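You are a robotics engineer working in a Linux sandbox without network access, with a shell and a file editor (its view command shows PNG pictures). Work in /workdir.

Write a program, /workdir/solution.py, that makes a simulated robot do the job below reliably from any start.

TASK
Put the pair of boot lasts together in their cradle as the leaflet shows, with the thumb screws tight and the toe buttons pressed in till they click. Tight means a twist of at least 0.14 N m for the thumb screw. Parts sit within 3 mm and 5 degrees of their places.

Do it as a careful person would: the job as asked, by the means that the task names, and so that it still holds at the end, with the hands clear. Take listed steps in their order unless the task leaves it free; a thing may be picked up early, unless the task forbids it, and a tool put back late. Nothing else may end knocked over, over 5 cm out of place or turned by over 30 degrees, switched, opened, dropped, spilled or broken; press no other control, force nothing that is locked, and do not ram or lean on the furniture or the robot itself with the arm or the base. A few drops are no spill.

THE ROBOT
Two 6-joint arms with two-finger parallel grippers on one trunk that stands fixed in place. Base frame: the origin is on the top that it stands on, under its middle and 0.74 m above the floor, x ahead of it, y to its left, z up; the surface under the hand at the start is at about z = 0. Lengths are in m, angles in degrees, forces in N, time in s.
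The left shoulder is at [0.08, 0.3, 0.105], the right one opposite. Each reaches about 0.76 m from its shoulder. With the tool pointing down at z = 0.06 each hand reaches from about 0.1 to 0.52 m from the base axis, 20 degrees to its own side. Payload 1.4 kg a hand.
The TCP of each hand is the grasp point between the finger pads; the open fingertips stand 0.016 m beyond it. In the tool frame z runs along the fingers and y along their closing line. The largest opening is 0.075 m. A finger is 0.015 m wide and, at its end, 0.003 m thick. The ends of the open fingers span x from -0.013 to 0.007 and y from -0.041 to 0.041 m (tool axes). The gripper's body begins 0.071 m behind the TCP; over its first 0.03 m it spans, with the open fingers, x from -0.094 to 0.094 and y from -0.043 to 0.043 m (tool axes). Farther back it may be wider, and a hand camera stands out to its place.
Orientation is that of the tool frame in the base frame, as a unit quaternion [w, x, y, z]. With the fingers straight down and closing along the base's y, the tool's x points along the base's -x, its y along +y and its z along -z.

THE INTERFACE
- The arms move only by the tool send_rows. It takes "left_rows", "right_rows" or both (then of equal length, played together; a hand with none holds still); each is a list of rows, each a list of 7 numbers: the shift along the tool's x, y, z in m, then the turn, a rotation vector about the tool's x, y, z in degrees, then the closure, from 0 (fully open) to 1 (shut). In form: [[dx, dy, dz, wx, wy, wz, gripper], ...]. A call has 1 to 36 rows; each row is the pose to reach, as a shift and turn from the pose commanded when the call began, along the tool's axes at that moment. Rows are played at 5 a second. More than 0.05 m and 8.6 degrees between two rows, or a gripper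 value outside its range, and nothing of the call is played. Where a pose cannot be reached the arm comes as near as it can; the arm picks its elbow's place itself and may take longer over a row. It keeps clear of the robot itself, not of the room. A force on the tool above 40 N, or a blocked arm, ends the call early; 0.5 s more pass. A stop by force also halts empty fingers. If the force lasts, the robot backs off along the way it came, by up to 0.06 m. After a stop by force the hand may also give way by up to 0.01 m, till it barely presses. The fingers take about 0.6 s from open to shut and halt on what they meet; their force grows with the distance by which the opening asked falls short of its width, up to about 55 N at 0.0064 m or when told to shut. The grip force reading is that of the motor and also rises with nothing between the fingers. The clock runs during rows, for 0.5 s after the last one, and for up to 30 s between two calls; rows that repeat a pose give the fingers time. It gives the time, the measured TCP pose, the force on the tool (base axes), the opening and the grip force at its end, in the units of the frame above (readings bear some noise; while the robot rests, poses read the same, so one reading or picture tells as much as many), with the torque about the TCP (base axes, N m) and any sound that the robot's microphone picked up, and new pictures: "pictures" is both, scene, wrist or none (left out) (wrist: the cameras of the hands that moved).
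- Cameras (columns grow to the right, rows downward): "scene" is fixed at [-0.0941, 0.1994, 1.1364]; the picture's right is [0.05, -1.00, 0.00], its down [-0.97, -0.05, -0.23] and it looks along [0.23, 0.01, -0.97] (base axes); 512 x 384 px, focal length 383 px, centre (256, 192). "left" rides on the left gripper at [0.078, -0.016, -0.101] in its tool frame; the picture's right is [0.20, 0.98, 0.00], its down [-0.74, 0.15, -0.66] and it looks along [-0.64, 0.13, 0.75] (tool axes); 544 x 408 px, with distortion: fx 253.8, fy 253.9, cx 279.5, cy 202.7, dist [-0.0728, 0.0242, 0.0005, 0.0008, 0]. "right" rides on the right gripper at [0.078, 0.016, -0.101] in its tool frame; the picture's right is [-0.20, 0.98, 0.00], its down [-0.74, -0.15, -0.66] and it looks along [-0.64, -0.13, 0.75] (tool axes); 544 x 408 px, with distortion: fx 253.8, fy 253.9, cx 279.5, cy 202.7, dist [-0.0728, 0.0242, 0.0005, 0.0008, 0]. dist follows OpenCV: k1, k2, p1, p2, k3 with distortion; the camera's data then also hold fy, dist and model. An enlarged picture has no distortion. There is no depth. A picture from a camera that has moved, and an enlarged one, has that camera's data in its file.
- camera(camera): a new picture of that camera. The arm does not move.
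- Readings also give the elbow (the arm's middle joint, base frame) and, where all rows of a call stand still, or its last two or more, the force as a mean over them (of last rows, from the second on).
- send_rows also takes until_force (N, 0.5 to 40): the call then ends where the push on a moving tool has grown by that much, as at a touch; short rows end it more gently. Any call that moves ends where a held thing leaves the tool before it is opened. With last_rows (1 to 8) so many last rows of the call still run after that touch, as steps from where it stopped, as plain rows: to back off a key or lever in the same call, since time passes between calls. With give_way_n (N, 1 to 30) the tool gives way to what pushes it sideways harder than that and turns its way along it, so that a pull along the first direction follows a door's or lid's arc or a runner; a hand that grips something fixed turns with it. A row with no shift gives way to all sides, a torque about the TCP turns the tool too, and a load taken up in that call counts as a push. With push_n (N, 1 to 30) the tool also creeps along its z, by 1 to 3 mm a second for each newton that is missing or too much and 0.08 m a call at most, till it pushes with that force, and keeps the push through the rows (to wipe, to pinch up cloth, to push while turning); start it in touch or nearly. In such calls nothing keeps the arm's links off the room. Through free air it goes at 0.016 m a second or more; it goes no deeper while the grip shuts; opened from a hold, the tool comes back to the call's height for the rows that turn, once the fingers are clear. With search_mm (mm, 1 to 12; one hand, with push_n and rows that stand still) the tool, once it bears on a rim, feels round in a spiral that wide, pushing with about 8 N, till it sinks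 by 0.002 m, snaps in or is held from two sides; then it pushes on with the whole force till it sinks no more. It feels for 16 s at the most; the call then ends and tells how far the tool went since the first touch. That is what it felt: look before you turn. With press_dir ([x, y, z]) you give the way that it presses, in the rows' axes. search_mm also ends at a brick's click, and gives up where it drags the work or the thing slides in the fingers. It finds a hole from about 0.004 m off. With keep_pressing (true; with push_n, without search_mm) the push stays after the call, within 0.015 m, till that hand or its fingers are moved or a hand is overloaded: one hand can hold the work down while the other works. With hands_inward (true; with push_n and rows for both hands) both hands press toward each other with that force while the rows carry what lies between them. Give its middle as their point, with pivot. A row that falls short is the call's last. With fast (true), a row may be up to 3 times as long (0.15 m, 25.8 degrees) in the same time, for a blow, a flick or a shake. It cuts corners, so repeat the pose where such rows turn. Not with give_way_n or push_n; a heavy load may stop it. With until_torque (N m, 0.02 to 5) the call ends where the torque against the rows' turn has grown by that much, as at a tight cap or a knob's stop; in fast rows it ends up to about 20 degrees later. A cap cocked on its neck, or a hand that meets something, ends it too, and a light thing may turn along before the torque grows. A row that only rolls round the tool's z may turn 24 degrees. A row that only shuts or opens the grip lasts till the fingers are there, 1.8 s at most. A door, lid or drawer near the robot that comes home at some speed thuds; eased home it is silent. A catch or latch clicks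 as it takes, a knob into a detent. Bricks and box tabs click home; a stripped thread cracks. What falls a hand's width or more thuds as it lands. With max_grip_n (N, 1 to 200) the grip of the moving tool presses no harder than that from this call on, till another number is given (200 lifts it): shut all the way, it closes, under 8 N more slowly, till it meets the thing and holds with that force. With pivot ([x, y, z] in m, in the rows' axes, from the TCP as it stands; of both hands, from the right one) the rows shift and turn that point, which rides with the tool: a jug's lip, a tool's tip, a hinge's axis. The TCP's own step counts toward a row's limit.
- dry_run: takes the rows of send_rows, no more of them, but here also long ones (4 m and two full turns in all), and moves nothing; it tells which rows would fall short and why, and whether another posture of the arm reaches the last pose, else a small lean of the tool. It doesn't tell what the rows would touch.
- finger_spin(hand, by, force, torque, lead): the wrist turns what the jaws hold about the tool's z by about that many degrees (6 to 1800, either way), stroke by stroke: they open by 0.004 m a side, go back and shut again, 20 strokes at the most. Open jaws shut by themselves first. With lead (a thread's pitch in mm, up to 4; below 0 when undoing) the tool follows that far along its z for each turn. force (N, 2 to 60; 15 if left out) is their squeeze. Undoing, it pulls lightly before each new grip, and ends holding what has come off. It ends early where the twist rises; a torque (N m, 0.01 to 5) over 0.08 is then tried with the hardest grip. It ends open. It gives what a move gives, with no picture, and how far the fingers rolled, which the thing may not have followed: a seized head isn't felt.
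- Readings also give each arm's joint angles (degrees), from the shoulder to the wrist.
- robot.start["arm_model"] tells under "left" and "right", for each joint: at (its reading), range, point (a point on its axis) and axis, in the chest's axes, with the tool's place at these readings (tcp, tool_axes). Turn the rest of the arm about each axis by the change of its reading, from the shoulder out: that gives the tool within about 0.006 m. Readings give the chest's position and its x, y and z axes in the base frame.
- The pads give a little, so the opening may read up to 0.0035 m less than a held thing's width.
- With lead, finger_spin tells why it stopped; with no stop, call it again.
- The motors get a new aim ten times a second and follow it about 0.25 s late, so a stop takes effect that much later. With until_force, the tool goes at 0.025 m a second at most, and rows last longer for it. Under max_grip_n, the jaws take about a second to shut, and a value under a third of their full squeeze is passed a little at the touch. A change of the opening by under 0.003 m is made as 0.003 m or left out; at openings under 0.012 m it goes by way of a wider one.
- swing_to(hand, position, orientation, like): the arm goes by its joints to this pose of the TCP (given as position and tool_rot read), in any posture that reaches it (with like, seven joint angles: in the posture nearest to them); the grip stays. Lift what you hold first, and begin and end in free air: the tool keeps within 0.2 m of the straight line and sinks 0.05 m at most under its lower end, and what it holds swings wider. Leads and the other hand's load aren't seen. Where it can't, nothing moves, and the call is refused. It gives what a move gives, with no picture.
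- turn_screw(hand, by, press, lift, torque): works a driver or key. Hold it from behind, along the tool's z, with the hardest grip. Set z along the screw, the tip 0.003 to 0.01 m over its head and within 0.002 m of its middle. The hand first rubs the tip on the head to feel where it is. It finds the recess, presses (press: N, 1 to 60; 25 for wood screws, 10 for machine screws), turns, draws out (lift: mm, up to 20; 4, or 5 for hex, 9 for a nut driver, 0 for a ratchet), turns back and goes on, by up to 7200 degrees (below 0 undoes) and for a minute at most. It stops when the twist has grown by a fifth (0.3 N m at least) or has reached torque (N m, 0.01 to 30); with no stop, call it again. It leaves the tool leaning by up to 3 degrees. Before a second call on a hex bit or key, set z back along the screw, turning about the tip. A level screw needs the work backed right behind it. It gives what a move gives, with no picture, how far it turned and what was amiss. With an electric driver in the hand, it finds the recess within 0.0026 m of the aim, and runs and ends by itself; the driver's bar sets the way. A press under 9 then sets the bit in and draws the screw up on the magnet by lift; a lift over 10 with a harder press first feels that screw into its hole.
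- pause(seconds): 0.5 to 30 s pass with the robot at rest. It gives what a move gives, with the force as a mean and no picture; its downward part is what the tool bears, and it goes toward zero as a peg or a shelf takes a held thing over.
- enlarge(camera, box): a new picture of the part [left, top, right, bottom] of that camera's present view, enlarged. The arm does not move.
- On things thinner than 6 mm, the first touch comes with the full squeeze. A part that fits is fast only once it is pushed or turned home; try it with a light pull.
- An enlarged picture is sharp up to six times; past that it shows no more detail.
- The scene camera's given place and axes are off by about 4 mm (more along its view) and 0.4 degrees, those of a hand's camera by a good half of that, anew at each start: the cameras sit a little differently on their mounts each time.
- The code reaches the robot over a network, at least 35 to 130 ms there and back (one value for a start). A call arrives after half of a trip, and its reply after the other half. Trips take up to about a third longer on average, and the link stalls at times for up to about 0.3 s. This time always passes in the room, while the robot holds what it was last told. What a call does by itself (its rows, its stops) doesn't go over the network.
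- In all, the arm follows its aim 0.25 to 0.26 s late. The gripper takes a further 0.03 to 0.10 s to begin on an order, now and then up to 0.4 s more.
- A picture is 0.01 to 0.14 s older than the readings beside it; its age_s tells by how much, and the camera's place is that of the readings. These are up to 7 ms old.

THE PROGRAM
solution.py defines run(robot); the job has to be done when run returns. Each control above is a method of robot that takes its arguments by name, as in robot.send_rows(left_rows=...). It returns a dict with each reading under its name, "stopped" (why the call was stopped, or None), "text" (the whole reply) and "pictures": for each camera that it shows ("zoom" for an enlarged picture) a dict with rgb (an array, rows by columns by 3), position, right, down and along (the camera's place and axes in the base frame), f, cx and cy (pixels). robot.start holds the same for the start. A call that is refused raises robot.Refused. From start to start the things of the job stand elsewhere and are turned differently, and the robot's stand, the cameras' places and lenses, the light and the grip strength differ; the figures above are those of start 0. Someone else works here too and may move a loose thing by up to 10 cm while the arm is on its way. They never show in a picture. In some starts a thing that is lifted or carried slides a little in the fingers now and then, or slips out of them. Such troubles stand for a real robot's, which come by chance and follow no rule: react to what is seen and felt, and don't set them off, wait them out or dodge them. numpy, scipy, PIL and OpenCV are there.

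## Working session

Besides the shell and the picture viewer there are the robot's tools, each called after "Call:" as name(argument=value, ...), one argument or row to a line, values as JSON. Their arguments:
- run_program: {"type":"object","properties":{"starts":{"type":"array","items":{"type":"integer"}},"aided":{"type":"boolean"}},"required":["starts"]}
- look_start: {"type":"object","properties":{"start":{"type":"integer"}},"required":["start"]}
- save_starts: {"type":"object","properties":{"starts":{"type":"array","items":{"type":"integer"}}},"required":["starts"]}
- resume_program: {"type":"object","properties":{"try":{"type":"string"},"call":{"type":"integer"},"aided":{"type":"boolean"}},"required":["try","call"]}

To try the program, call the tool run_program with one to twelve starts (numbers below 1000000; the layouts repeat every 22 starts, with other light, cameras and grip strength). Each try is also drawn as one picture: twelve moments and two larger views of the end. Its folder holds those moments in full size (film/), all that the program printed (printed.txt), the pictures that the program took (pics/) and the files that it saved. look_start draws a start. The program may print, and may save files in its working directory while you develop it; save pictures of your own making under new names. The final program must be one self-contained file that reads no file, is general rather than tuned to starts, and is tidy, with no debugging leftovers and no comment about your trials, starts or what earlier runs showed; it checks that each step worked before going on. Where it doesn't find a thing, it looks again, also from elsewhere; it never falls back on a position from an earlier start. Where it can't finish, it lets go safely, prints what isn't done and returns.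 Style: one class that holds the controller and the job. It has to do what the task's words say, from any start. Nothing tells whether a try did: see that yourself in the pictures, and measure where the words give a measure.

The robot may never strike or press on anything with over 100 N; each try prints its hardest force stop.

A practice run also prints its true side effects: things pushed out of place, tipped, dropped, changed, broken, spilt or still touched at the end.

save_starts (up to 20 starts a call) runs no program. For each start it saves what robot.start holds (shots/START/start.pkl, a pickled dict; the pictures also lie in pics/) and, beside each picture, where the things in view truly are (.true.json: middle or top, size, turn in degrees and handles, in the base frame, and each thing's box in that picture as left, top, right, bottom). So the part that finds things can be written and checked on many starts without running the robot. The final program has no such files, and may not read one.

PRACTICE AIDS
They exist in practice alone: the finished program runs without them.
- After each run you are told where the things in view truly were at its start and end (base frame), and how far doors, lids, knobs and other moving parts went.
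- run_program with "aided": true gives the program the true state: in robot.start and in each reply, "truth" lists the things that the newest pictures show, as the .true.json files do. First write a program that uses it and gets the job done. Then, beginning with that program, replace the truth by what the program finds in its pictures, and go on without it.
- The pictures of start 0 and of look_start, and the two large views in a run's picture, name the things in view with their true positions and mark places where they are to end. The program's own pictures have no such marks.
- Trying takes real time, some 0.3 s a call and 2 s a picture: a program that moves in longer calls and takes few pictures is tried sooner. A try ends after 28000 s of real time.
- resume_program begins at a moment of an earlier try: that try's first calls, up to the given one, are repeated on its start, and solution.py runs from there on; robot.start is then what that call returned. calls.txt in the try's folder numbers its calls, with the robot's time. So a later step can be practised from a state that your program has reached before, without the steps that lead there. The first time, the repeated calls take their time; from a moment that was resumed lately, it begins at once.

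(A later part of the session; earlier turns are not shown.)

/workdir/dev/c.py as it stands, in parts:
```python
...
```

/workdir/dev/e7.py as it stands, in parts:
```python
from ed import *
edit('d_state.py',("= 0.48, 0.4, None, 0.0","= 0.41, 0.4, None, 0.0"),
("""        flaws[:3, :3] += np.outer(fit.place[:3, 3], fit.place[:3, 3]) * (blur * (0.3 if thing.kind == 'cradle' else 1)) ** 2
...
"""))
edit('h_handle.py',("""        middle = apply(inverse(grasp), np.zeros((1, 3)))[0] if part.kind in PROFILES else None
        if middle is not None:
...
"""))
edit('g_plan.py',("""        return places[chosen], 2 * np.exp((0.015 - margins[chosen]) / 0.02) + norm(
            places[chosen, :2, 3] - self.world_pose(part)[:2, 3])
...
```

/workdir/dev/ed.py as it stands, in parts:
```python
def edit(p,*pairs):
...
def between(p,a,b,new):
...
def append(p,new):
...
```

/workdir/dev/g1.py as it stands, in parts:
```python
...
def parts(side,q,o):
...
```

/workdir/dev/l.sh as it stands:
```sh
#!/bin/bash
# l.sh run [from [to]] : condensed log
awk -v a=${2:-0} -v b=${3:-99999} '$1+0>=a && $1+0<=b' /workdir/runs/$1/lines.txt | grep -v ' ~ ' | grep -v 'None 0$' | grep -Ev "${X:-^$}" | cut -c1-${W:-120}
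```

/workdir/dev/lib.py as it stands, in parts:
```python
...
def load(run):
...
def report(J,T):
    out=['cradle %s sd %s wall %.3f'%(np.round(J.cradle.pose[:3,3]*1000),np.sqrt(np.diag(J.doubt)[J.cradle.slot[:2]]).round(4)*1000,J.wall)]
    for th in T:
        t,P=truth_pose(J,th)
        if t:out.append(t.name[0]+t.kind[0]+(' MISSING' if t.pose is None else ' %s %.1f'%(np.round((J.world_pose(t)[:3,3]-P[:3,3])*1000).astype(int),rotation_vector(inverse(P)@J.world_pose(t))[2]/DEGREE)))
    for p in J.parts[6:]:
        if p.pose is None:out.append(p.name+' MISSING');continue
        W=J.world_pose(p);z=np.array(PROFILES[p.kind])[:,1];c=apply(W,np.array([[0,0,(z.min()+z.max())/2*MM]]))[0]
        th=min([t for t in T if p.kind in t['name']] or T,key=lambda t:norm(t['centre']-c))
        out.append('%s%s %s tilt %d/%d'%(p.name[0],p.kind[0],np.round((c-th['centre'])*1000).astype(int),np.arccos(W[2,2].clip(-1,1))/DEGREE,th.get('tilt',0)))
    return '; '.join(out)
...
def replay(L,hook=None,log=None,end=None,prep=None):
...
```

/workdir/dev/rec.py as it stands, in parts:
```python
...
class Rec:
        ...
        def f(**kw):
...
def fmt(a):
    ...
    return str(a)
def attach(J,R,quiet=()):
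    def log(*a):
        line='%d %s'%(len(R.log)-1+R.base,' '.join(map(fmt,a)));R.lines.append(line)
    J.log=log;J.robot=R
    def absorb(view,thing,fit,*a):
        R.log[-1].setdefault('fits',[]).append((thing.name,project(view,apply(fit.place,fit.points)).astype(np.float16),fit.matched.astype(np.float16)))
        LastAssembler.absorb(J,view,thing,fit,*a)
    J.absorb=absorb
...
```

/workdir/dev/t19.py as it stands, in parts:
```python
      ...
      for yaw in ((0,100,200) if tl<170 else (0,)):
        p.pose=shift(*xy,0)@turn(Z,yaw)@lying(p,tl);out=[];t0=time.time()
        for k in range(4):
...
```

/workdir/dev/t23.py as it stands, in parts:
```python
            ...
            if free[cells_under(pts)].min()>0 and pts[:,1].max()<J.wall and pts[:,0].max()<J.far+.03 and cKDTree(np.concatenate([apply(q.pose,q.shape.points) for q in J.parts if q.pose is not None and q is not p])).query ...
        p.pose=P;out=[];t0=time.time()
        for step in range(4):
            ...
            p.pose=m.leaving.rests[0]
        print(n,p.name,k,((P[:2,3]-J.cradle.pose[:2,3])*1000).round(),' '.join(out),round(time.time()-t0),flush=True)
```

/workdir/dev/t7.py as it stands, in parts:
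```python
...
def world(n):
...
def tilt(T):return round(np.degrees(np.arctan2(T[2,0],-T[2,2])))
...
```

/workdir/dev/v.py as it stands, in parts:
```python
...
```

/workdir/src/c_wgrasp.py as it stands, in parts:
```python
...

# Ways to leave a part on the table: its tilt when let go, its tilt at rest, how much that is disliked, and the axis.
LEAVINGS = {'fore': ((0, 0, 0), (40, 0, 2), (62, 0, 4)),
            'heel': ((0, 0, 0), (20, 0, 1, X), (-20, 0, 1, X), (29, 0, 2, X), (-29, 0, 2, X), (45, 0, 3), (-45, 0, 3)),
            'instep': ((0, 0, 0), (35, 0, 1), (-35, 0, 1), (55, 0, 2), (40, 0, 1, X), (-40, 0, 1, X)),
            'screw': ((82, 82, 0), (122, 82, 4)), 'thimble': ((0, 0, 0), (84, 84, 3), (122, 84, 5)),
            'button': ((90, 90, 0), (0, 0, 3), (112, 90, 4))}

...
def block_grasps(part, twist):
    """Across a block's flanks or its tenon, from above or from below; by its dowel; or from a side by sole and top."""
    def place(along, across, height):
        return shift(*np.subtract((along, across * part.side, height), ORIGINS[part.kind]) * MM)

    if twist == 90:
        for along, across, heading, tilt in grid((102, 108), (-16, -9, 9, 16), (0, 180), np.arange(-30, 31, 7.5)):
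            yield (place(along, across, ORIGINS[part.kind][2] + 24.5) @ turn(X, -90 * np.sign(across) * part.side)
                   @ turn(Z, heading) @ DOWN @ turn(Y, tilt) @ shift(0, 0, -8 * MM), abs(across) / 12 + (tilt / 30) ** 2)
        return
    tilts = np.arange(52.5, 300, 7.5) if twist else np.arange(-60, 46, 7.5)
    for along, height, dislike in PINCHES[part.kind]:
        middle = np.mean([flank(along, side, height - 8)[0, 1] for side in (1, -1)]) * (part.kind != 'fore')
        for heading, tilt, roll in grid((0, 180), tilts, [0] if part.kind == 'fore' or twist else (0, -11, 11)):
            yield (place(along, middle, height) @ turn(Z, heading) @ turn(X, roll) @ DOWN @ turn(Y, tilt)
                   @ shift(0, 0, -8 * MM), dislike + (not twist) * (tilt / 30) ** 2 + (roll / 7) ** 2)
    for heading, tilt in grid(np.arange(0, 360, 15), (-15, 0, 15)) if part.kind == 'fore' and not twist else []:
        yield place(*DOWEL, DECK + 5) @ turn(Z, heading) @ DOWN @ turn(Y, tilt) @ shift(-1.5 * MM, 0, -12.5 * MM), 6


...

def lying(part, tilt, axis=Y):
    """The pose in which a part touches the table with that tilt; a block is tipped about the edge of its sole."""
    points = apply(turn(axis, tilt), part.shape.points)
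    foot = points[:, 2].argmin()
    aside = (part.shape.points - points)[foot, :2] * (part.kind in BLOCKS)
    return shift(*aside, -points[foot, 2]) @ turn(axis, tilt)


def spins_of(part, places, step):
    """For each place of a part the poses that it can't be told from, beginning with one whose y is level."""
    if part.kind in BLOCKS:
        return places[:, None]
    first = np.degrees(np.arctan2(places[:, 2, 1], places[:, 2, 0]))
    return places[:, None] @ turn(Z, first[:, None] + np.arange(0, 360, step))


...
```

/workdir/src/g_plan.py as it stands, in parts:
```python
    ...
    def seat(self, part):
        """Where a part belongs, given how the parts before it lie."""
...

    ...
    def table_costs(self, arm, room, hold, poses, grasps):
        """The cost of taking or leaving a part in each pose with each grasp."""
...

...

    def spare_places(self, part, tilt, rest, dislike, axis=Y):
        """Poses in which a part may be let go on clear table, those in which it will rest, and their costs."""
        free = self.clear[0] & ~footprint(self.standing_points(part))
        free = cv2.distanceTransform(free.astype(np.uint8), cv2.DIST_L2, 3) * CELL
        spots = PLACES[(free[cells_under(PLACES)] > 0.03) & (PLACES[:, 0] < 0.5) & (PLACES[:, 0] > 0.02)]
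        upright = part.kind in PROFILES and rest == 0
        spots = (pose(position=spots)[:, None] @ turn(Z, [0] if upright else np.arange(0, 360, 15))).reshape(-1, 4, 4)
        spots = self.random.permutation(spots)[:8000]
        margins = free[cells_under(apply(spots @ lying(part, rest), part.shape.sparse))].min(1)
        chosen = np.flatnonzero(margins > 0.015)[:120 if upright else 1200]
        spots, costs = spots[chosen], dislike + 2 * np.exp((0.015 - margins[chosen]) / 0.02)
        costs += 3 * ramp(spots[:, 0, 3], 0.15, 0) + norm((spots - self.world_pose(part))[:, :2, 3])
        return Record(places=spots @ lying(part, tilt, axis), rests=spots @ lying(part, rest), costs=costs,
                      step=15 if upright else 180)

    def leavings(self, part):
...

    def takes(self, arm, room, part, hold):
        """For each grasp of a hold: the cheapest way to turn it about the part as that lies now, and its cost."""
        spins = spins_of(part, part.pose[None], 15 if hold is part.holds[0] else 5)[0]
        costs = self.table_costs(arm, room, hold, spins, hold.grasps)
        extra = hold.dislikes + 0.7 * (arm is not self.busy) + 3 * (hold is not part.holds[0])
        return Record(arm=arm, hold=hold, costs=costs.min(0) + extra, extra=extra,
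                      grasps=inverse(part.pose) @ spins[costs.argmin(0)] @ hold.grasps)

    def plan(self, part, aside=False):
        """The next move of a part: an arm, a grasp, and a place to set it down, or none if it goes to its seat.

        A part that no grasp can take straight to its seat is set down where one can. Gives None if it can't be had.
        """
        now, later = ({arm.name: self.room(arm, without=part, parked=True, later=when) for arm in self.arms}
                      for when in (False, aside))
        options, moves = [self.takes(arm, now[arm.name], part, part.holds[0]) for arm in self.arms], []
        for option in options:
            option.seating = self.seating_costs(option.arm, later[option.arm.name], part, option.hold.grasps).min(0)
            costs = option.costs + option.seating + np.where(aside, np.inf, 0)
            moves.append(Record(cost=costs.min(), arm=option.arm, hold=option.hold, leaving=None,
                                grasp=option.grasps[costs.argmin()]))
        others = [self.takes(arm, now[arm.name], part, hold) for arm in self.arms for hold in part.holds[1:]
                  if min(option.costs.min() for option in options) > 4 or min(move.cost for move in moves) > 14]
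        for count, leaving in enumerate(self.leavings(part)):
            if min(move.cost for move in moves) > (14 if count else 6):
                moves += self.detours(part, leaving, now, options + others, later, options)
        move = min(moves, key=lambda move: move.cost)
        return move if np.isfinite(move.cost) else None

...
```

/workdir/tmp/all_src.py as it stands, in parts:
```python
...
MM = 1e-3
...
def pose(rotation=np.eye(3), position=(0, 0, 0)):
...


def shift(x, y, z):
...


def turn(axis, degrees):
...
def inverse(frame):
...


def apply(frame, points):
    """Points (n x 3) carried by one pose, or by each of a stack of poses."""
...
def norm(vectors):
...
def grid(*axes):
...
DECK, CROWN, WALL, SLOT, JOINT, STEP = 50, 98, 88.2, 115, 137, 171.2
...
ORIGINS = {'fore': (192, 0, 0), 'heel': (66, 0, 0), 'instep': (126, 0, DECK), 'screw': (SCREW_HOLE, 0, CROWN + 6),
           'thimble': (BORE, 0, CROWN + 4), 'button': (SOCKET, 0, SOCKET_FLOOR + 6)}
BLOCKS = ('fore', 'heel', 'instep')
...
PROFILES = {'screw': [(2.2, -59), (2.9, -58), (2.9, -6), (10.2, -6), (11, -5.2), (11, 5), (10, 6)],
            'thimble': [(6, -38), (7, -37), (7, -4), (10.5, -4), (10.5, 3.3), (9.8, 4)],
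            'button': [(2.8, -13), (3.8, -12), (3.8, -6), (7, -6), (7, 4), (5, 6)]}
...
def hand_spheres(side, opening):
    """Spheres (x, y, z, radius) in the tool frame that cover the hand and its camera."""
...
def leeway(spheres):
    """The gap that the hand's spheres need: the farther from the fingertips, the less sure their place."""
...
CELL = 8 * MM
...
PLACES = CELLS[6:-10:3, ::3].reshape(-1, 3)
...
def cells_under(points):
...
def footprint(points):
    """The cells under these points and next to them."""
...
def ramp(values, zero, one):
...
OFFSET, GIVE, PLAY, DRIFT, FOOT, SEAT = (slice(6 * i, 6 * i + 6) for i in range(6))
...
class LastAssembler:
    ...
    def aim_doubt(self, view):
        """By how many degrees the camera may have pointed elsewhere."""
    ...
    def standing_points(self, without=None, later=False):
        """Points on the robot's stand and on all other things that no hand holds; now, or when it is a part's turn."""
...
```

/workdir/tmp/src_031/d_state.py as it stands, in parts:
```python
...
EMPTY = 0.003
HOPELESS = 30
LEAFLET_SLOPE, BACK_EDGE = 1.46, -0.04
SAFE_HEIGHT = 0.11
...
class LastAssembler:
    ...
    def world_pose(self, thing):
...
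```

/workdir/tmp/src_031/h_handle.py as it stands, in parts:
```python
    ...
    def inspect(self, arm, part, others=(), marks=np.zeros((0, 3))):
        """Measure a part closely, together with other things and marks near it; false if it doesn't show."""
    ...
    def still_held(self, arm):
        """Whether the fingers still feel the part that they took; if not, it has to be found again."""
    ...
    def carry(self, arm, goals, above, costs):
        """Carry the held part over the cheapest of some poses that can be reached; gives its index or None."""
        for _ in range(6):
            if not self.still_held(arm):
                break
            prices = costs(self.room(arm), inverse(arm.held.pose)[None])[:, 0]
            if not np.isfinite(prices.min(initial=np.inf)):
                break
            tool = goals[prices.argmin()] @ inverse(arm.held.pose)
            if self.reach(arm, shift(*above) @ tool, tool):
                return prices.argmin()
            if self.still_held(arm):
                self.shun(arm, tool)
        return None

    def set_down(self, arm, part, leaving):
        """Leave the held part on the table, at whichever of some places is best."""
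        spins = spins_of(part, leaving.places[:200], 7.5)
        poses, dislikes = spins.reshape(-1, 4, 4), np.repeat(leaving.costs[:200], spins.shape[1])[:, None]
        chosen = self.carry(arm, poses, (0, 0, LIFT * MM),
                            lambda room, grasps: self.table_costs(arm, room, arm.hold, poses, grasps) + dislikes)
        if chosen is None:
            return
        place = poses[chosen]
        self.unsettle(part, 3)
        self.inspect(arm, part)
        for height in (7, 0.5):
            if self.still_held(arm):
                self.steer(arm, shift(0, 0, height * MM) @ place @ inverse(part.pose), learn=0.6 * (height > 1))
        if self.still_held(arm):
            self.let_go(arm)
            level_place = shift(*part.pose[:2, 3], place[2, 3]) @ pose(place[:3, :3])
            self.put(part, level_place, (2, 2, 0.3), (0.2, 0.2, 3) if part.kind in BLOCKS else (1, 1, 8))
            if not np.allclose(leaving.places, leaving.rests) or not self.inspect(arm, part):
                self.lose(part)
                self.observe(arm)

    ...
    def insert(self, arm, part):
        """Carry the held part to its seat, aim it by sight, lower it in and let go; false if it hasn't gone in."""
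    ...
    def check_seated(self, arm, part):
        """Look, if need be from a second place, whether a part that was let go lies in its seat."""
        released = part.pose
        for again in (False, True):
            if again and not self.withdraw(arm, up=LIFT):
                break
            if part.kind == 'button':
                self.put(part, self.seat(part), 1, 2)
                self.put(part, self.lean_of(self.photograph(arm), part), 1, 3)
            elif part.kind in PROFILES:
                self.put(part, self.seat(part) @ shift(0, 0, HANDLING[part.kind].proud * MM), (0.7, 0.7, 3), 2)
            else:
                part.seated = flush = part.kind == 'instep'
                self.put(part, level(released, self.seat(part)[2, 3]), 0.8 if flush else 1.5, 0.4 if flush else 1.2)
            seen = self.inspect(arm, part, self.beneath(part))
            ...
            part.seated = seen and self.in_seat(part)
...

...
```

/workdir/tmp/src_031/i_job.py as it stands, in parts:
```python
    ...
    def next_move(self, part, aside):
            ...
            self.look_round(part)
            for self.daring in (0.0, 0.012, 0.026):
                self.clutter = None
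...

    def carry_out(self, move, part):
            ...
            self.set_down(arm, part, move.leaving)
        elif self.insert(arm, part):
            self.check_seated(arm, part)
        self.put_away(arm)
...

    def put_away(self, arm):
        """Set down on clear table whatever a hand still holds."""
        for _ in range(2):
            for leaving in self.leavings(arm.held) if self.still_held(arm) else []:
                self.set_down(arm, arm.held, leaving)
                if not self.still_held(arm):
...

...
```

```bash
cd /workdir/dev; sed -n '/^def why/,$p' lib.py | head -30; cat > t24.py <<'E'
s=open('t23.py').read().replace("        print(n,p.name,k","""        if out==['NONE']:
            for a in J.arms:
                room=J.room(a,without=p,parked=True)
                for h in p.holds[2:]:
                    o=J.takes(a,room,p,h);f=np.isfinite(o.costs);T=p.pose@h.grasps
                    print('    ',a.name,h.opening,len(h.grasps),f.sum(),sorted({tilt(t) for t in T[f]}),'down',(T[:,2,2]<-.5).sum())
            print('     yaw',np.degrees(np.arctan2(P[1,0],P[0,0])).round(),[len(l.places) for l in J.leavings(p)],[(q.name,int(1000*cKDTree(apply(q.pose,q.shape.points)).query(pts)[0].min())) for q in J.parts if q.pose is not None and q is not p and cKDTree(apply(q.pose,q.shape.points)).query(pts)[0].min()<.06])
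        print(n,p.name,k""").replace("        p.pose=P;out=[]","        if (kind,k,rep) not in eval(sys.argv[3]):continue\n        p.pose=P;out=[]")
exec(s)
E
export OMP_NUM_THREADS=1 OPENBLAS_NUM_THREADS=1; python3 t24.py '[11]' 1 "[('heel',0,0),('heel',0,1),('instep',0,2),('fore',0,0)]"; python3 t24.py '[2]' 2 "[('instep',0,0),('fore',0,0)]"
```

```text
def why(J,p,n=6,tools=None,rise=LIFT,arms=None):
    h=p.holds[int(os.environ.get('H',0))];room=J.room((arms or J.arms)[0],without=p,parked=True)
    if tools is None:tools=(spins_of(p,p.pose[None],15)[0][:,None]@h.grasps).reshape(-1,4,4)
    tools=tools[tools[:,2,2]<-.2]
    for arm in arms or J.arms:
        room=J.room(arm,without=p,parked=True);sp=hand_spheres(arm.side,h.opening*MM);needed=.5*MM+.035*np.r_[norm(sp[:,:3]-[0,0,.012]),[.3]*9,-1/70]
        q=np.stack([J.postures(arm,t) for t in (tools,J.leaned(arm,tools@shift(0,0,-h.back*MM)),J.leaned(arm,shift(0,0,rise*MM)@tools))],1);s=J.within_limits(arm,q)
        ok=np.flatnonzero(s.min(1)>-8)
        if not len(ok):print(arm.name,'unreachable');continue
        g=J.gaps(arm,q[ok].reshape(-1,6),room,sp).reshape(len(ok),3,-1)-needed
        for j in np.argsort(-np.minimum(g.min((1,2))*1000,(s[ok].min(1)-3)))[:n]:
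            k,i=np.unravel_index(g[j].argmin(),g[j].shape);c=J.arm_spheres(arm,q[ok[j],k],sp)[0][min(i,len(sp)+8)]
            print(arm.name[0],angs(tools[ok[j]]),q[ok[j],0].round(),'spare',s[ok[j]].round(),'slack %.1f'%(g[j].min()*1000),'way',k,(sp[i]*1000).round() if i<len(sp) else 'link%d'%(i-len(sp)),'at',(c*1000).round(),'vs',(room.tree.data[room.tree.query(c)[1]]*1000).round())
def overlay(e,p):
    if not e.get('fits') or os.environ.get('N'):return p['rgb'][...,::-1].copy()
    im=make_view(p).rgb[...,::-1].copy()
    for n,U,M in e['fits']:
        for u,m in zip(U.astype(float),M):
            if abs(u).max()<3000:cv2.circle(im,tuple(np.round(u*16).astype(int).tolist()),14,(0,255,255) if m>.4 else (255,0,255),-1,cv2.LINE_AA,4)
    return im
     left 75 78 0 [] down 0
     left 64 72 0 [] down 37
     right 75 78 0 [] down 0
     right 64 72 0 [] down 37
     yaw -8.0 [1200, 1200, 1200, 1200, 1200, 1200, 1200] [('right screw', 43)]
11 left heel 0 [ -6. 288.] NONE 4
     left 75 79 0 [] down 0
     left 64 76 0 [] down 41
     right 75 79 0 [] down 0
     right 64 76 0 [] down 41
     yaw -180.0 [1200, 1200, 1200, 1200, 1200, 1200, 1200] []
11 right heel 0 [-136.  282.] NONE 4
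     left 75 198 28 [-54, -46, -39, -31, -24, -16, -9, -1, 6, 14] down 96
     left 62 144 0 [] down 0
     right 75 198 0 [] down 96
     right 62 144 0 [] down 0
     yaw 167.0 [1200, 1200, 1200, 1200, 1200, 1200] [('right heel', 57)]
11 right instep 0 [ 56. 183.] NONE 2
     left 42 95 7 [-24, -16, -9] down 59
     right 42 95 7 [-44, -36, -29] down 59
     yaw -67.0 [1200, 1200, 1200] []
11 left fore 0 [-119. -130.] NONE 2
     left 75 198 44 [-39, -31, -24, -21, -16, -14, -9, -6, -1, 1, 6, 9, 14, 16, 21] down 96
     left 62 144 0 [] down 0
     right 75 198 0 [] down 96
     right 62 144 0 [] down 0
     yaw 121.0 [1200, 1200, 1200, 1200, 1200, 1200] []
2 right instep 0 [-17. 239.] NONE 2
     left 42 95 0 [] down 59
     right 42 95 13 [-44, -36, -29, -21, -14] down 59
     yaw -113.0 [1200, 1200, 1200] []
2 left fore 0 [ 108. -262.] NONE 1
```

```bash
cd /workdir/dev; cat > e.py <<'E'
from ed import *
between('c_wgrasp.py','def lying','def spins_of','''def lying(part, attitude, rest):
    """The pose in which a part with that attitude touches the table, on the spot about which it will tip to rest."""
    foot = part.shape.points[[apply(attitude, part.shape.points)[:, 2].argmin()]]
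    return shift(*(apply(rest, foot) * [1, 1, 0] - apply(attitude, foot))[0]) @ attitude


def steepness(option, poses):
    """For each grasp: how steeply the hand can come down on a part in one of these poses; 0 if the table is in the way."""
    spheres, tools = hand_spheres(option.arm.side, option.hold.opening * MM), poses[:, None] @ option.hold.grasps
    heights = apply(tools, spheres[:, :3])[..., 2] - spheres[:, 3] - leeway(spheres)
    return np.max((heights > 0).all(-1) * ramp(tools[..., 2, 2], -0.3, -1), 0)


''')
edit('c_wgrasp.py',("grid((102, 108), (-16, -9, 9, 16), (0, 180), np.arange(-30, 31, 7.5))","grid((102, 110, 126), (-16, -9, 9, 16), (0, 180), np.arange(-45, 46, 7.5))"),
("abs(across) / 12 + (tilt / 30) ** 2)\n        return","abs(across) / 12 + (tilt / 30) ** 2)\n        return"),
("""            yield (place(along, across, ORIGINS[part.kind][2] + 24.5) @""","""            if along > SLOT and part.kind == 'instep':
                break
            yield (place(along, across, ORIGINS[part.kind][2] + 24.5) @"""),
("((0, 0, 0), (40, 0, 2), (62, 0, 4)),","((Y, 0, 0, 0), (Y, 40, 0, 2), (Y, 62, 0, 4)),"),
("((0, 0, 0), (20, 0, 1, X), (-20, 0, 1, X), (29, 0, 2, X), (-29, 0, 2, X), (45, 0, 3), (-45, 0, 3)),","((Y, 0, 0, 0), (X, 20, 0, 1), (X, -20, 0, 1), (X, 29, 0, 2), (X, -29, 0, 2), (Y, 45, 0, 3), (Y, -45, 0, 3)),"),
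("((0, 0, 0), (35, 0, 1), (-35, 0, 1), (55, 0, 2), (40, 0, 1, X), (-40, 0, 1, X)),","((Y, 0, 0, 0), (Y, 35, 0, 1), (Y, -35, 0, 1), (Y, 55, 0, 2), (X, 40, 0, 1), (X, -40, 0, 1)),"),
("""'screw': ((82, 82, 0), (122, 82, 4)), 'thimble': ((0, 0, 0), (84, 84, 3), (122, 84, 5)),
            'button': ((90, 90, 0), (0, 0, 3), (112, 90, 4))}""","""'screw': ((Y, 82, 82, 0), (Y, 122, 82, 4)), 'thimble': ((Y, 0, 0, 0), (Y, 84, 84, 3), (Y, 122, 84, 5)),
            'button': ((Y, 90, 90, 0), (Y, 0, 0, 3), (Y, 112, 90, 4))}"""),
("# Ways to leave a part on the table: its tilt when let go, its tilt at rest, how much that is disliked, and the axis.","# Ways to leave a part on the table: an axis, its tilt about it when let go and at rest, and how much that is disliked."))
between('g_plan.py','    def spare_places(','    def takes(','''    def spare_places(self, part, attitude, rest, dislike):
        """Poses in which a part may be let go on clear table, those in which it will rest, and their costs."""
        free = self.clear[0] & ~footprint(self.standing_points(part))
        free = cv2.distanceTransform(free.astype(np.uint8), cv2.DIST_L2, 3) * CELL
        spots = PLACES[(free[cells_under(PLACES)] > 0.03) & (PLACES[:, 0] < 0.5) & (PLACES[:, 0] > 0.02)]
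        upright = part.kind in PROFILES and rest[2, 2] == 1
        spots = (pose(position=spots)[:, None] @ turn(Z, [0] if upright else np.arange(0, 360, 15))).reshape(-1, 4, 4)
        spots = self.random.permutation(spots)[:8000]
        margins = free[cells_under(apply(spots @ rest, part.shape.sparse))].min(1)
        chosen = np.flatnonzero(margins > 0.015)[:120 if upright else 1200]
        spots, costs = spots[chosen], dislike + 2 * np.exp((0.015 - margins[chosen]) / 0.02)
        costs += 3 * ramp(spots[:, 0, 3], 0.15, 0) + norm((spots - self.world_pose(part))[:, :2, 3])
        return Record(places=spots @ lying(part, attitude, rest), rests=spots @ lying(part, rest, rest), costs=costs,
                      step=15 if upright else 180)

    def leavings(self, part):
        return (self.spare_places(part, turn(axis, tilt), turn(axis, rest), dislike)
                for axis, tilt, rest, dislike in LEAVINGS[part.kind])

''')
between('g_plan.py','        move = min(moves, key',None,'''        if min(move.cost for move in moves) > HOPELESS and part.kind in BLOCKS and part.pose[2, 2] < 0.7:
            releases = np.array([lying(part, turn(axis, tilt), np.eye(4)) for axis, tilt, *_ in LEAVINGS[part.kind]])
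            for option in options + others:
                merits = steepness(option, releases)
                option.seating = np.where(merits > 0, 10 - 8 * merits, np.inf)
            leaving = self.spare_places(part, *[pose(part.pose[:3, :3])] * 2, 0)
            moves += self.detours(part, leaving, now, options + others, now, options + others)
        move = min(moves, key=lambda move: move.cost)
        return move if np.isfinite(move.cost) else None

    def detours(self, part, leaving, now, firsts, later, seconds):
        """For each first option the best move that sets a part down, counting in the best second one from there."""
        def usable(option, costs, places):
            merits = steepness(option, spins_of(part, places[:1], leaving.step)[0])
            return sorted(np.flatnonzero((merits > 0) & np.isfinite(costs)), key=lambda i: costs[i] - 2 * merits[i])[:12]

        def through(option, costs, places, rooms):
            arm, hold, cheapest = option.arm, option.hold, usable(option, costs, places)
            table, spins = np.full((len(places), len(costs)), np.inf), spins_of(part, places, leaving.step)
            table[:, cheapest] = self.table_costs(arm, rooms[arm.name], hold, spins, hold.grasps[cheapest]).min(1)
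            return table + costs

        firsts = [option for option in firsts if len(leaving.places) and usable(option, option.costs, leaving.places)]
        if not firsts:
            return []
        onward = np.min([through(option, option.seating + option.extra, leaving.rests, later).min(1)
                         for option in seconds], 0)
        moves = []
        for option in sorted(firsts, key=lambda option: option.costs.min())[:6]:
            costs = through(option, option.costs, leaving.places, now)
            costs += (1 + leaving.costs + np.minimum(onward, HOPELESS))[:, None]
            place, grasp = np.unravel_index(costs.argmin(), costs.shape)
            moves.append(Record(cost=costs.min(), arm=option.arm, hold=option.hold, grasp=option.grasps[grasp],
                                leaving=Record(places=leaving.places[[place]], rests=leaving.rests[[place]], costs=[0])))
        return moves
''')
edit('g_plan.py',("            if min(move.cost for move in moves) > (14 if count else 6):","            if min(move.cost for move in moves) > (14 if count else 6):"))
edit('h_handle.py',("""        for _ in range(6):
            if not self.still_held(arm):
                break
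            prices = costs(self.room(arm), inverse(arm.held.pose)[None])[:, 0]
            if not np.isfinite(prices.min(initial=np.inf)):
                break
""","""        for _ in range(6):
            if not self.still_held(arm):
                break
            for self.daring in [daring for daring in DARING if daring >= self.daring]:
                self.clutter = None
                prices = costs(self.room(arm), inverse(arm.held.pose)[None])[:, 0]
                if np.isfinite(prices).any():
                    break
            else:
                break
"""),
("if not np.allclose(leaving.places, leaving.rests) or not self.inspect(arm, part):","""stays = np.allclose(leaving.places, leaving.rests) and (part.kind in PROFILES or place[2, 2] > 0.99)
            if not stays or not self.inspect(arm, part):"""),
("        released = part.pose\n","        released = self.seat(part) if part.pose is None else part.pose\n"))
edit('i_job.py',("for self.daring in (0.0, 0.012, 0.026):","for self.daring in DARING:"),
("""        for _ in range(2):
            for leaving in self.leavings(arm.held) if self.still_held(arm) else []:
""","""        for height in (0, 4, 10):
            for leaving in self.leavings(arm.held) if self.still_held(arm) else []:
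                leaving.places = shift(0, 0, height * MM) @ leaving.places
"""),
("""        elif self.insert(arm, part):
""","""        elif self.insert(arm, part) or part.pose is None and part.kind != 'instep' and norm(
                (part.last_seen - self.seat(part)[:3, 3])[:2]) < 8 * MM:
"""))
edit('d_state.py',("HOPELESS = 30\n","HOPELESS, DARING = 30, (0.0, 0.012, 0.026)\n"))
E
python3 e.py; sed -i 's/lying(p,tl)/lying(p,turn(Y,tl),turn(Y,tl))/' t19.py; export OMP_NUM_THREADS=1 OPENBLAS_NUM_THREADS=1; (timeout 500 python3 t23.py '[11]' 1 > ../tmp/a.txt 2>&1 & timeout 500 python3 t23.py '[2]' 2 > ../tmp/b.txt 2>&1; wait); cat ../tmp/a.txt ../tmp/b.txt
```

```text
11 left heel 0 [ -6. 288.] NONE 4
11 right heel 0 [-136.  282.] NONE 4
11 left heel 1 [ 49. 166.] l9.1/-7>29(-7)*3 l0.9/-7*0 7
11 left heel 1 [ -16. -263.] l8.6/-1>29(0)*3 l0.9/-7*0 8
11 right instep 0 [ 115. -185.] r9.7/36>55(-57)*2 l1.4/-7*0 5
11 right instep 0 [-123. -251.] r7.9/36>55(-57)*2 l1.3/-7*0 6
11 right instep 0 [ 56. 183.] l13.8/-16>149(-16)*2 r8.2/-51>55(43)*2 l1.3/-7*0 16
11 right instep 0 [ 69. 251.] l9.6/-36>55(58)*2 l0.6/-7*0 5
11 left instep 0 [ -41. -297.] l7.8/-44>55(50)*2 l0.6/0*0 6
11 right instep 1 [ -32. -236.] l10.8/30*0 1
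11 right instep 1 [-171. -145.] l12.2/-52>0(38)*0 l0.6/-7*0 5
11 left instep 2 [  79. -223.] l8.0/-22>40(-22)*3 l0.6/-7*0 7
11 left fore 0 [-119. -130.] l12.4/-16>159(-16)*2 l9.9/-61>40(58)*2 l1.9/7*0 8
11 left heel 2 [110. 175.] l10.4/-38>45(52)*2 l0.9/-7*0 6
2 right heel 0 [  25. -210.] l9.9/-3>20(-7)*3 l0.9/-7*0 6
2 left heel 0 [ 68. -46.] r13.2/-18>20(-23)*3 l2.3/-7*0 6
2 right heel 1 [ 45. 198.] l9.0/-7>29(-8)*3 l1.0/-7*0 6
2 right heel 1 [-114. -240.] l8.8/-1>29(0)*3 l0.9/-7*0 7
2 right instep 0 [-17. 239.] l12.7/-6>149(-6)*2 l7.8/-51>55(43)*2 l0.6/0*0 14
2 right instep 0 [-46. 284.] l9.0/-36>55(58)*2 l0.6/0*0 5
2 left instep 0 [ -37. -182.] l12.7/-14>149(-14)*2 l8.0/-51>55(43)*2 l0.9/0*0 17
2 right instep 0 [  2. 262.] l9.0/36>55(-58)*2 l0.9/0*0 6
2 left instep 0 [ 114. -292.] l8.9/-44>55(50)*2 l0.9/0*0 7
2 right instep 1 [-177.  289.] l4.2/37*0 0
2 left instep 1 [   9. -296.] r9.7/-45*0 1
2 left instep 2 [  45. -129.] r14.0/-45>35(45)*3 l1.8/-7*0 6
2 left fore 0 [ 108. -262.] r13.1/-29>159(-29)*2 l10.4/-61>40(58)*2 l0.5/0*0 7
2 right heel 2 [-21. 183.] l12.0/0>135(0)*2 l9.1/-60>45(30)*2 l0.9/-7*0 10
```

```bash
cd /workdir/dev; sed -i 's/            print(.     yaw/            os.environ["H"]="3";why(J,p,4,arms=J.arms[:1])\n&/' t24.py; export OMP_NUM_THREADS=1 OPENBLAS_NUM_THREADS=1; python3 t24.py '[11]' 1 "[('heel',0,0),('heel',0,1)]"; python3 - <<'E'
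from t7 import *
J=world(11);p=J.parts[2];h=p.holds[3];G=h.grasps
tip=(G@[0,0,.008,1])[:,:3]*1000+ORIGINS['heel']
import collections
d=collections.defaultdict(list)
for g,t in zip(G,tip):d[(round(t[0]),round(t[1]),int(np.sign(g[0,0])))].append(round(np.degrees(np.arcsin(g[0,2]))))
for k,v in d.items():print(k,v)
E
```

```text
     left 75 78 0 [] down 0
     left 64 187 0 [] down 96
     right 75 78 0 [] down 0
     right 64 187 0 [] down 96
l tilt -4 roll -9 [-42.  50.  49.  85.  81. -51.] spare [ 3. 11. 11.] slack -2.8 way 0 link8 at [449. 646. 227.] vs [448. 690.  28.]
l tilt -4 roll -9 [-40.  54.  41.  89.  80. -49.] spare [-1.  9.  9.] slack 0.6 way 0 link8 at [466. 642. 228.] vs [471. 631.  23.]
l tilt -4 roll -9 [-42.  50.  47.  87.  81. -51.] spare [1. 9. 9.] slack -4.1 way 0 link8 at [448. 647. 234.] vs [448. 690.  28.]
l tilt -4 roll -9 [-42.  48.  53.  84.  81. -52.] spare [ 4. 12. 12.] slack -4.4 way 0 link8 at [441. 647. 226.] vs [440. 690.  28.]
     yaw -8.0 [1200, 1200, 1200, 1200, 1200, 1200, 1200] [('right screw', 43)]
11 left heel 0 [ -6. 288.] NONE 4
     left 75 79 0 [] down 0
     left 64 193 0 [] down 99
     right 75 79 0 [] down 0
     right 64 193 0 [] down 99
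l tilt 40 roll 9 [-103.   21.  114.   63.   52.   76.] spare [25.  9. 15.] slack -9.1 way 0 link8 at [-18. 652. 143.] vs [-16. 690.  28.]
l tilt 40 roll 9 [-100.   20.  115.   61.   52.   79.] spare [27. 12. 17.] slack -9.9 way 2 link8 at [  0. 653. 189.] vs [  0. 690.  28.]
l tilt 40 roll 9 [-102.   21.  113.   65.   52.   76.] spare [23. 12. 13.] slack -10.2 way 0 link8 at [-18. 653. 150.] vs [-16. 690.  28.]
l tilt 40 roll 9 [-99.  20. 114.  62.  51.  79.] spare [26. 10. 16.] slack -11.1 way 0 link8 at [  1. 654. 151.] vs [  0. 690.  28.]
     yaw -180.0 [1200, 1200, 1200, 1200, 1200, 1200, 1200] []
11 right heel 0 [-136.  282.] NONE 4
(102, -16, -1) [22, 15, 7, 0, -7, -15, -22, -30, -38, -45]
(102, -16, 1) [-45, -38]
(102, -9, -1) [7, 0, -7, -15, -22, -30, -38, -45]
(102, -9, 1) [-45]
(102, 9, -1) [15, 7, 0, -7, -15, -22, -30, -38, -45]
(102, 9, 1) [-45]
(102, 16, -1) [15, 7, 0, -7, -15, -22, -30, -38, -45]
(102, 16, 1) [-45]
(110, -16, -1) [45, 38, 30, 22, 15, 7, 0, -7, -15, -22, -30, -38, -45]
(110, -16, 1) [-45, -38, -30, -22, -15, -7]
(110, -9, -1) [30, 22, 15, 7, 0, -7, -15, -22, -30, -38, -45]
(110, -9, 1) [-45, -38, -30, -22]
(110, 9, -1) [30, 22, 15, 7, 0, -7, -15, -22, -30, -38, -45]
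(110, 9, 1) [-45, -38, -30]
(110, 16, -1) [38, 30, 22, 15, 7, 0, -7, -15, -22, -30, -38, -45]
(110, 16, 1) [-45, -38, -30, -22, -15]
(126, -16, -1) [45, 38, 30, 22, 15, 7, 0, -7, -15, -22, -30, -38, -45]
(126, -16, 1) [-45, -38, -30, -22, -15, -7, 0, 7]
(126, -9, -1) [45, 38, 30, 22, 15, 7, 0, -7, -15, -22, -30, -38, -45]
(126, -9, 1) [-45, -38, -30, -22, -15, -7, 0]
(126, 9, -1) [45, 38, 30, 22, 15, 7, 0, -7, -15, -22, -30, -38, -45]
(126, 9, 1) [-45, -38, -30, -22, -15, -7]
(126, 16, -1) [45, 38, 30, 22, 15, 7, 0, -7, -15, -22, -30, -38, -45]
(126, 16, 1) [-45, -38, -30, -22, -15, -7, 0, 7]
```

```bash
cd /workdir/dev; python3 c.py 031_start7 40 50 | cut -c1-190; X='reg|\(\(|None 0|stage|aim|stroke|in hand|closed' W=100 ./l.sh 031_start7 0 625 | cut -c1-70 | tr '\n' ';'
```

```text
40 dry_r every row is in reach
41 send_ l n20 d[-123.    36.5  -53.9] q[-140.8  -21.5  113.8   82.8   71.2  -98.7] p[-85.5 434.8 156.4] F[1 0 0] o0.0  
   > 43 right button None [0.17 0.49 0.01] 0.64 2
44 dry_r every row is in reach
45 send_ l n19 d[-224.1 -341.6  -56. ] q[-96.9 -29.  112.7  80.7  67.5 -15.7] p[ 93.9 455.7 187.4] F[0 1 1] o0.0 stopped in row 10 (left hand): the arm was blocked; the commanded pose 
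46 swing l n1 d[0 0 0] q[-97.1 -29.  112.7  80.7  67.4 -15.6] p[ 93.8 455.8 187.6] F[0 0 0] o0.0  
47 send_ l n4 d[11.2 16.3 -4.2] q[-100.8  -30.2  113.5   82.    67.9  -24. ] p[ 78.1 450.6 183.9] F[-2  1  0] o0.0  
48 dry_r every row is in reach
49 send_ l n21 d[-102.7 -277.6  103.9] q[ -9.6   9.9  91.9  57.6 129.8 -46.1] p[385.8 487.8 193.4] F[-1 -1  0] o0.0  
   > 50 instep ((l 0.21) (l 0.21))
9 left screw None [0.19 0.20 0.01] 0.64 2;10 right screw None [0.07 -0.11 0.01] 0.81 1;11 left thimble hollow [0.11 0.09 0.04] 0.71 1;12 left button None [0.23 0.07 0.01] 0.61 2;32 right button None [0.16 0.48 0.01] 0.47 1;43 right button None [0.17 0.49 0.01] 0.64 2;67 left button None [0.20 0.06 0.01] 0.76 2;89 left screw None [0.15 0.20 0.01] 0.71 3;91 right button None [0.12 0.50 0.01] 0.53 1;95 right screw None [0.03 -0.13 0.01] 0.67 1;96 left thimble hollow [-0.03 0.31 0.04] 0.55 1;97 right thimble hollow [0.07 0.07 0.04] 0.65 1;104 right screw None [0.07 -0.14 0.01] 0.74 1;119 move left screw (right 10 82 14 0);124 left screw None [0.18 0.17 0.01] 0.53 1;131 left screw None [0.19 0.19 0.01] 0.71 2;132 left button None [0.24 0.06 0.01] 0.58 3;142 right thimble hollow [0.11 0.08 0.04] 0.72 1;142 move left screw (left 6.1 82 34 0);170 move left button (right 7.9 90 24 0);175 right thimble hollow [0.10 0.06 0.04] 0.85 1;185 left button None [0.24 0.06 0.01] 0.52 2;187 move left button (right 8.3 90 24 0);192 right thimble hollow [0.10 0.06 0.04] 0.83 1;193 left button None [0.22 0.05 0.01] 0.73 4;194 move left button (right 8.5 90 24 0);215 slipped left button [0.49 -0.20 0.01];257 right button None [0.17 0.49 0.01] 0.65 2;288 left thimble hollow [0.01 0.31 0.04] 0.7 1;402 right screw None [0.06 -0.13 0.01] 0.64 3;464 right screw None [0.05 -0.12 0.01] 0.79 1;471 left screw None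 [0.32 0.42 0.01] 0.65 1;473 right thimble hollow [0.08 0.07 0.04] 0.53 1;496 left screw None [0.36 0.43 0.01] 0.74 2;509 left thimble hollow [0.01 0.32 0.04] 0.76 1;521 right screw None [0.07 -0.13 0.01] 0.61 1;542 move left fore (right 7.1 None 42 0);548 move left fore (right 3.6 None 42 0);559 slipped left fore [0.21 -0.09 0.03];563 move left fore (right 6.9 None 42 0);581 DROP left fore 7 11;582 slipped left fore [0.23 0.06 0.06];589 move left fore (left 3.4 None 42 0);598 right thimble grey [0.24 0.06 0.01] 0.65 2;622 seated? left fore [2.2 0.3 -0.2 0.2 -0.0 -0.4];622 snap left fore t 1170;622 DONE left fore;
```

```bash
cd /workdir/dev; export OMP_NUM_THREADS=1; cat > t25.py <<'E'
from lib import *
exec(open('rec.py').read().split('def fmt')[1].split('def attach')[0].join(['def fmt','']))
L,T=load(sys.argv[1]);end=int(sys.argv[2])
def hook(J,v,e):
    print(v.i,v.source.name[0],'wall %.3f'%J.wall,'aim %.2f'%J.aim_doubt(v),J.cradle.pose is not None and fmt(J.cradle.pose[:3,3]*1000),v.source is not J.scene and fmt(v.source.errors[OFFSET]),[n[0]+n.split()[-1][0] for n in v.seen])
J=replay(L,hook,end=end)
E
python3 t25.py 031_start7 120 | cut -c1-150; grep -m3 -n "wall\|Side\|side" ../runs/031_start7/printed.txt | cut -c1-200
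```

```text
5 s wall 0.404 aim 0.54 [279.5 140.7 -0.0] False []
8 l wall 0.404 aim 0.69 [297.4 136.4 0.0] [0.5 -0.9 0.3 -4.1 -1.5 -1.0] ['cc']
15 l wall 0.422 aim 0.56 [299.7 131.8 0.1] [0.4 -0.8 0.4 -4.8 -1.3 -1.0] ['cc', 'ls', 'lb']
18 l wall 0.422 aim 0.56 [301.0 127.9 0.0] [1.1 -0.5 0.0 -4.9 -1.2 0.0] ['cc', 'lf', 'rs', 'lt']
21 l wall 0.422 aim 0.61 [301.5 127.9 0.1] [1.0 -0.6 -0.0 -4.9 -1.3 -0.1] ['cc', 'lf', 'rs', 'lt']
25 l wall 0.422 aim 0.46 [302.3 126.4 -0.0] [0.8 -0.4 0.1 -5.2 -1.5 -0.2] ['cc', 'lh', 'lf', 'li', 'lb']
28 l wall 0.534 aim 0.41 [302.5 126.0 -0.1] [0.6 -0.6 0.2 -5.3 -1.7 -0.2] ['cc', 'lh', 'rh', 'rf']
31 l wall 0.534 aim 0.51 [302.7 125.4 -0.1] [0.7 -0.4 0.1 -5.4 -1.8 -0.1] ['rh', 'rf']
35 l wall 0.534 aim 0.49 [303.1 125.0 -0.1] [0.6 -0.3 -0.0 -5.4 -1.8 -0.1] ['cc', 'rf']
39 l wall 0.542 aim 0.75 [303.5 125.0 -0.1] [0.8 -0.4 0.2 -5.6 -1.5 -0.1] ['rb']
42 l wall 0.542 aim 0.73 [303.5 125.2 -0.1] [0.8 -0.5 0.3 -5.6 -1.4 -0.1] ['rb']
50 l wall 0.542 aim 0.54 [303.5 125.2 -0.1] [0.8 -0.5 0.3 -5.6 -1.4 -0.1] []
53 l wall 0.542 aim 0.41 [303.8 125.6 -0.2] [0.7 -0.5 0.2 -5.6 -1.4 -0.2] ['cc', 'lh', 'lf', 'li', 'ls', 'lt', 'lb']
57 l wall 0.542 aim 0.49 [303.9 125.4 -0.2] [0.7 -0.4 0.2 -5.5 -1.4 -0.1] ['cc', 'lf']
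60 l wall 0.542 aim 0.37 [303.8 125.6 -0.2] [0.7 -0.3 0.1 -5.5 -1.4 -0.1] ['cc', 'lh', 'lf', 'ls', 'lt', 'lb']
65 r wall 0.542 aim 0.64 [302.7 125.3 -0.3] [-2.2 -1.3 -0.1 2.3 2.8 2.1] ['cc', 'lb']
70 r wall 0.542 aim 0.47 [303.3 125.8 -0.5] [-3.4 -0.6 0.1 2.2 1.2 1.1] ['cc', 'rh']
73 r wall 0.542 aim 0.92 [303.3 125.8 -0.5] [-3.4 -0.6 0.1 2.2 1.2 1.1] []
78 r wall 0.542 aim 0.87 [303.3 125.8 -0.5] [-3.4 -0.6 0.1 2.2 1.2 1.1] []
83 r wall 0.542 aim 0.53 [303.1 125.7 -0.5] [-3.3 -0.7 -0.1 2.0 1.3 1.3] ['cc']
88 r wall 0.542 aim 0.52 [304.3 127.1 -0.5] [-2.8 -1.4 -0.2 2.0 1.9 1.2] ['cc', 'lb']
94 r wall 0.542 aim 0.51 [303.8 126.8 -0.5] [-2.8 -1.4 -0.5 2.7 1.6 1.4] ['lf', 'lt']
100 r wall 0.542 aim 0.44 [302.6 126.5 -0.5] [-2.7 -1.7 -0.4 2.5 2.0 1.8] ['cc']
103 r wall 0.542 aim 0.54 [302.0 126.4 -0.5] [-2.7 -1.8 -0.2 2.2 1.9 1.9] ['li']
107 r wall 0.542 aim 0.45 [302.5 126.5 -0.5] [-2.6 -2.0 -0.2 2.2 2.2 1.9] ['rh']
110 r wall 0.542 aim 0.79 [302.5 126.5 -0.5] [-2.6 -2.0 -0.2 2.2 2.2 1.9] []
113 r wall 0.542 aim 0.81 [302.5 126.5 -0.5] [-2.6 -2.0 -0.2 2.2 2.2 1.9] []
116 r wall 0.542 aim 0.51 [302.5 126.5 -0.5] [-2.6 -2.0 -0.2 2.2 2.2 1.9] []
119 r wall 0.542 aim 0.40 [301.5 125.4 -0.4] [-2.5 -2.2 0.1 2.3 2.3 2.2] ['cc', 'lf', 'lt']
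```

```bash
cd /workdir/dev; Q=1 python3 v.py 031_start7 '[65,70,83,88,94,100,103,119]' 4 .72
```

```text
(no output)
```

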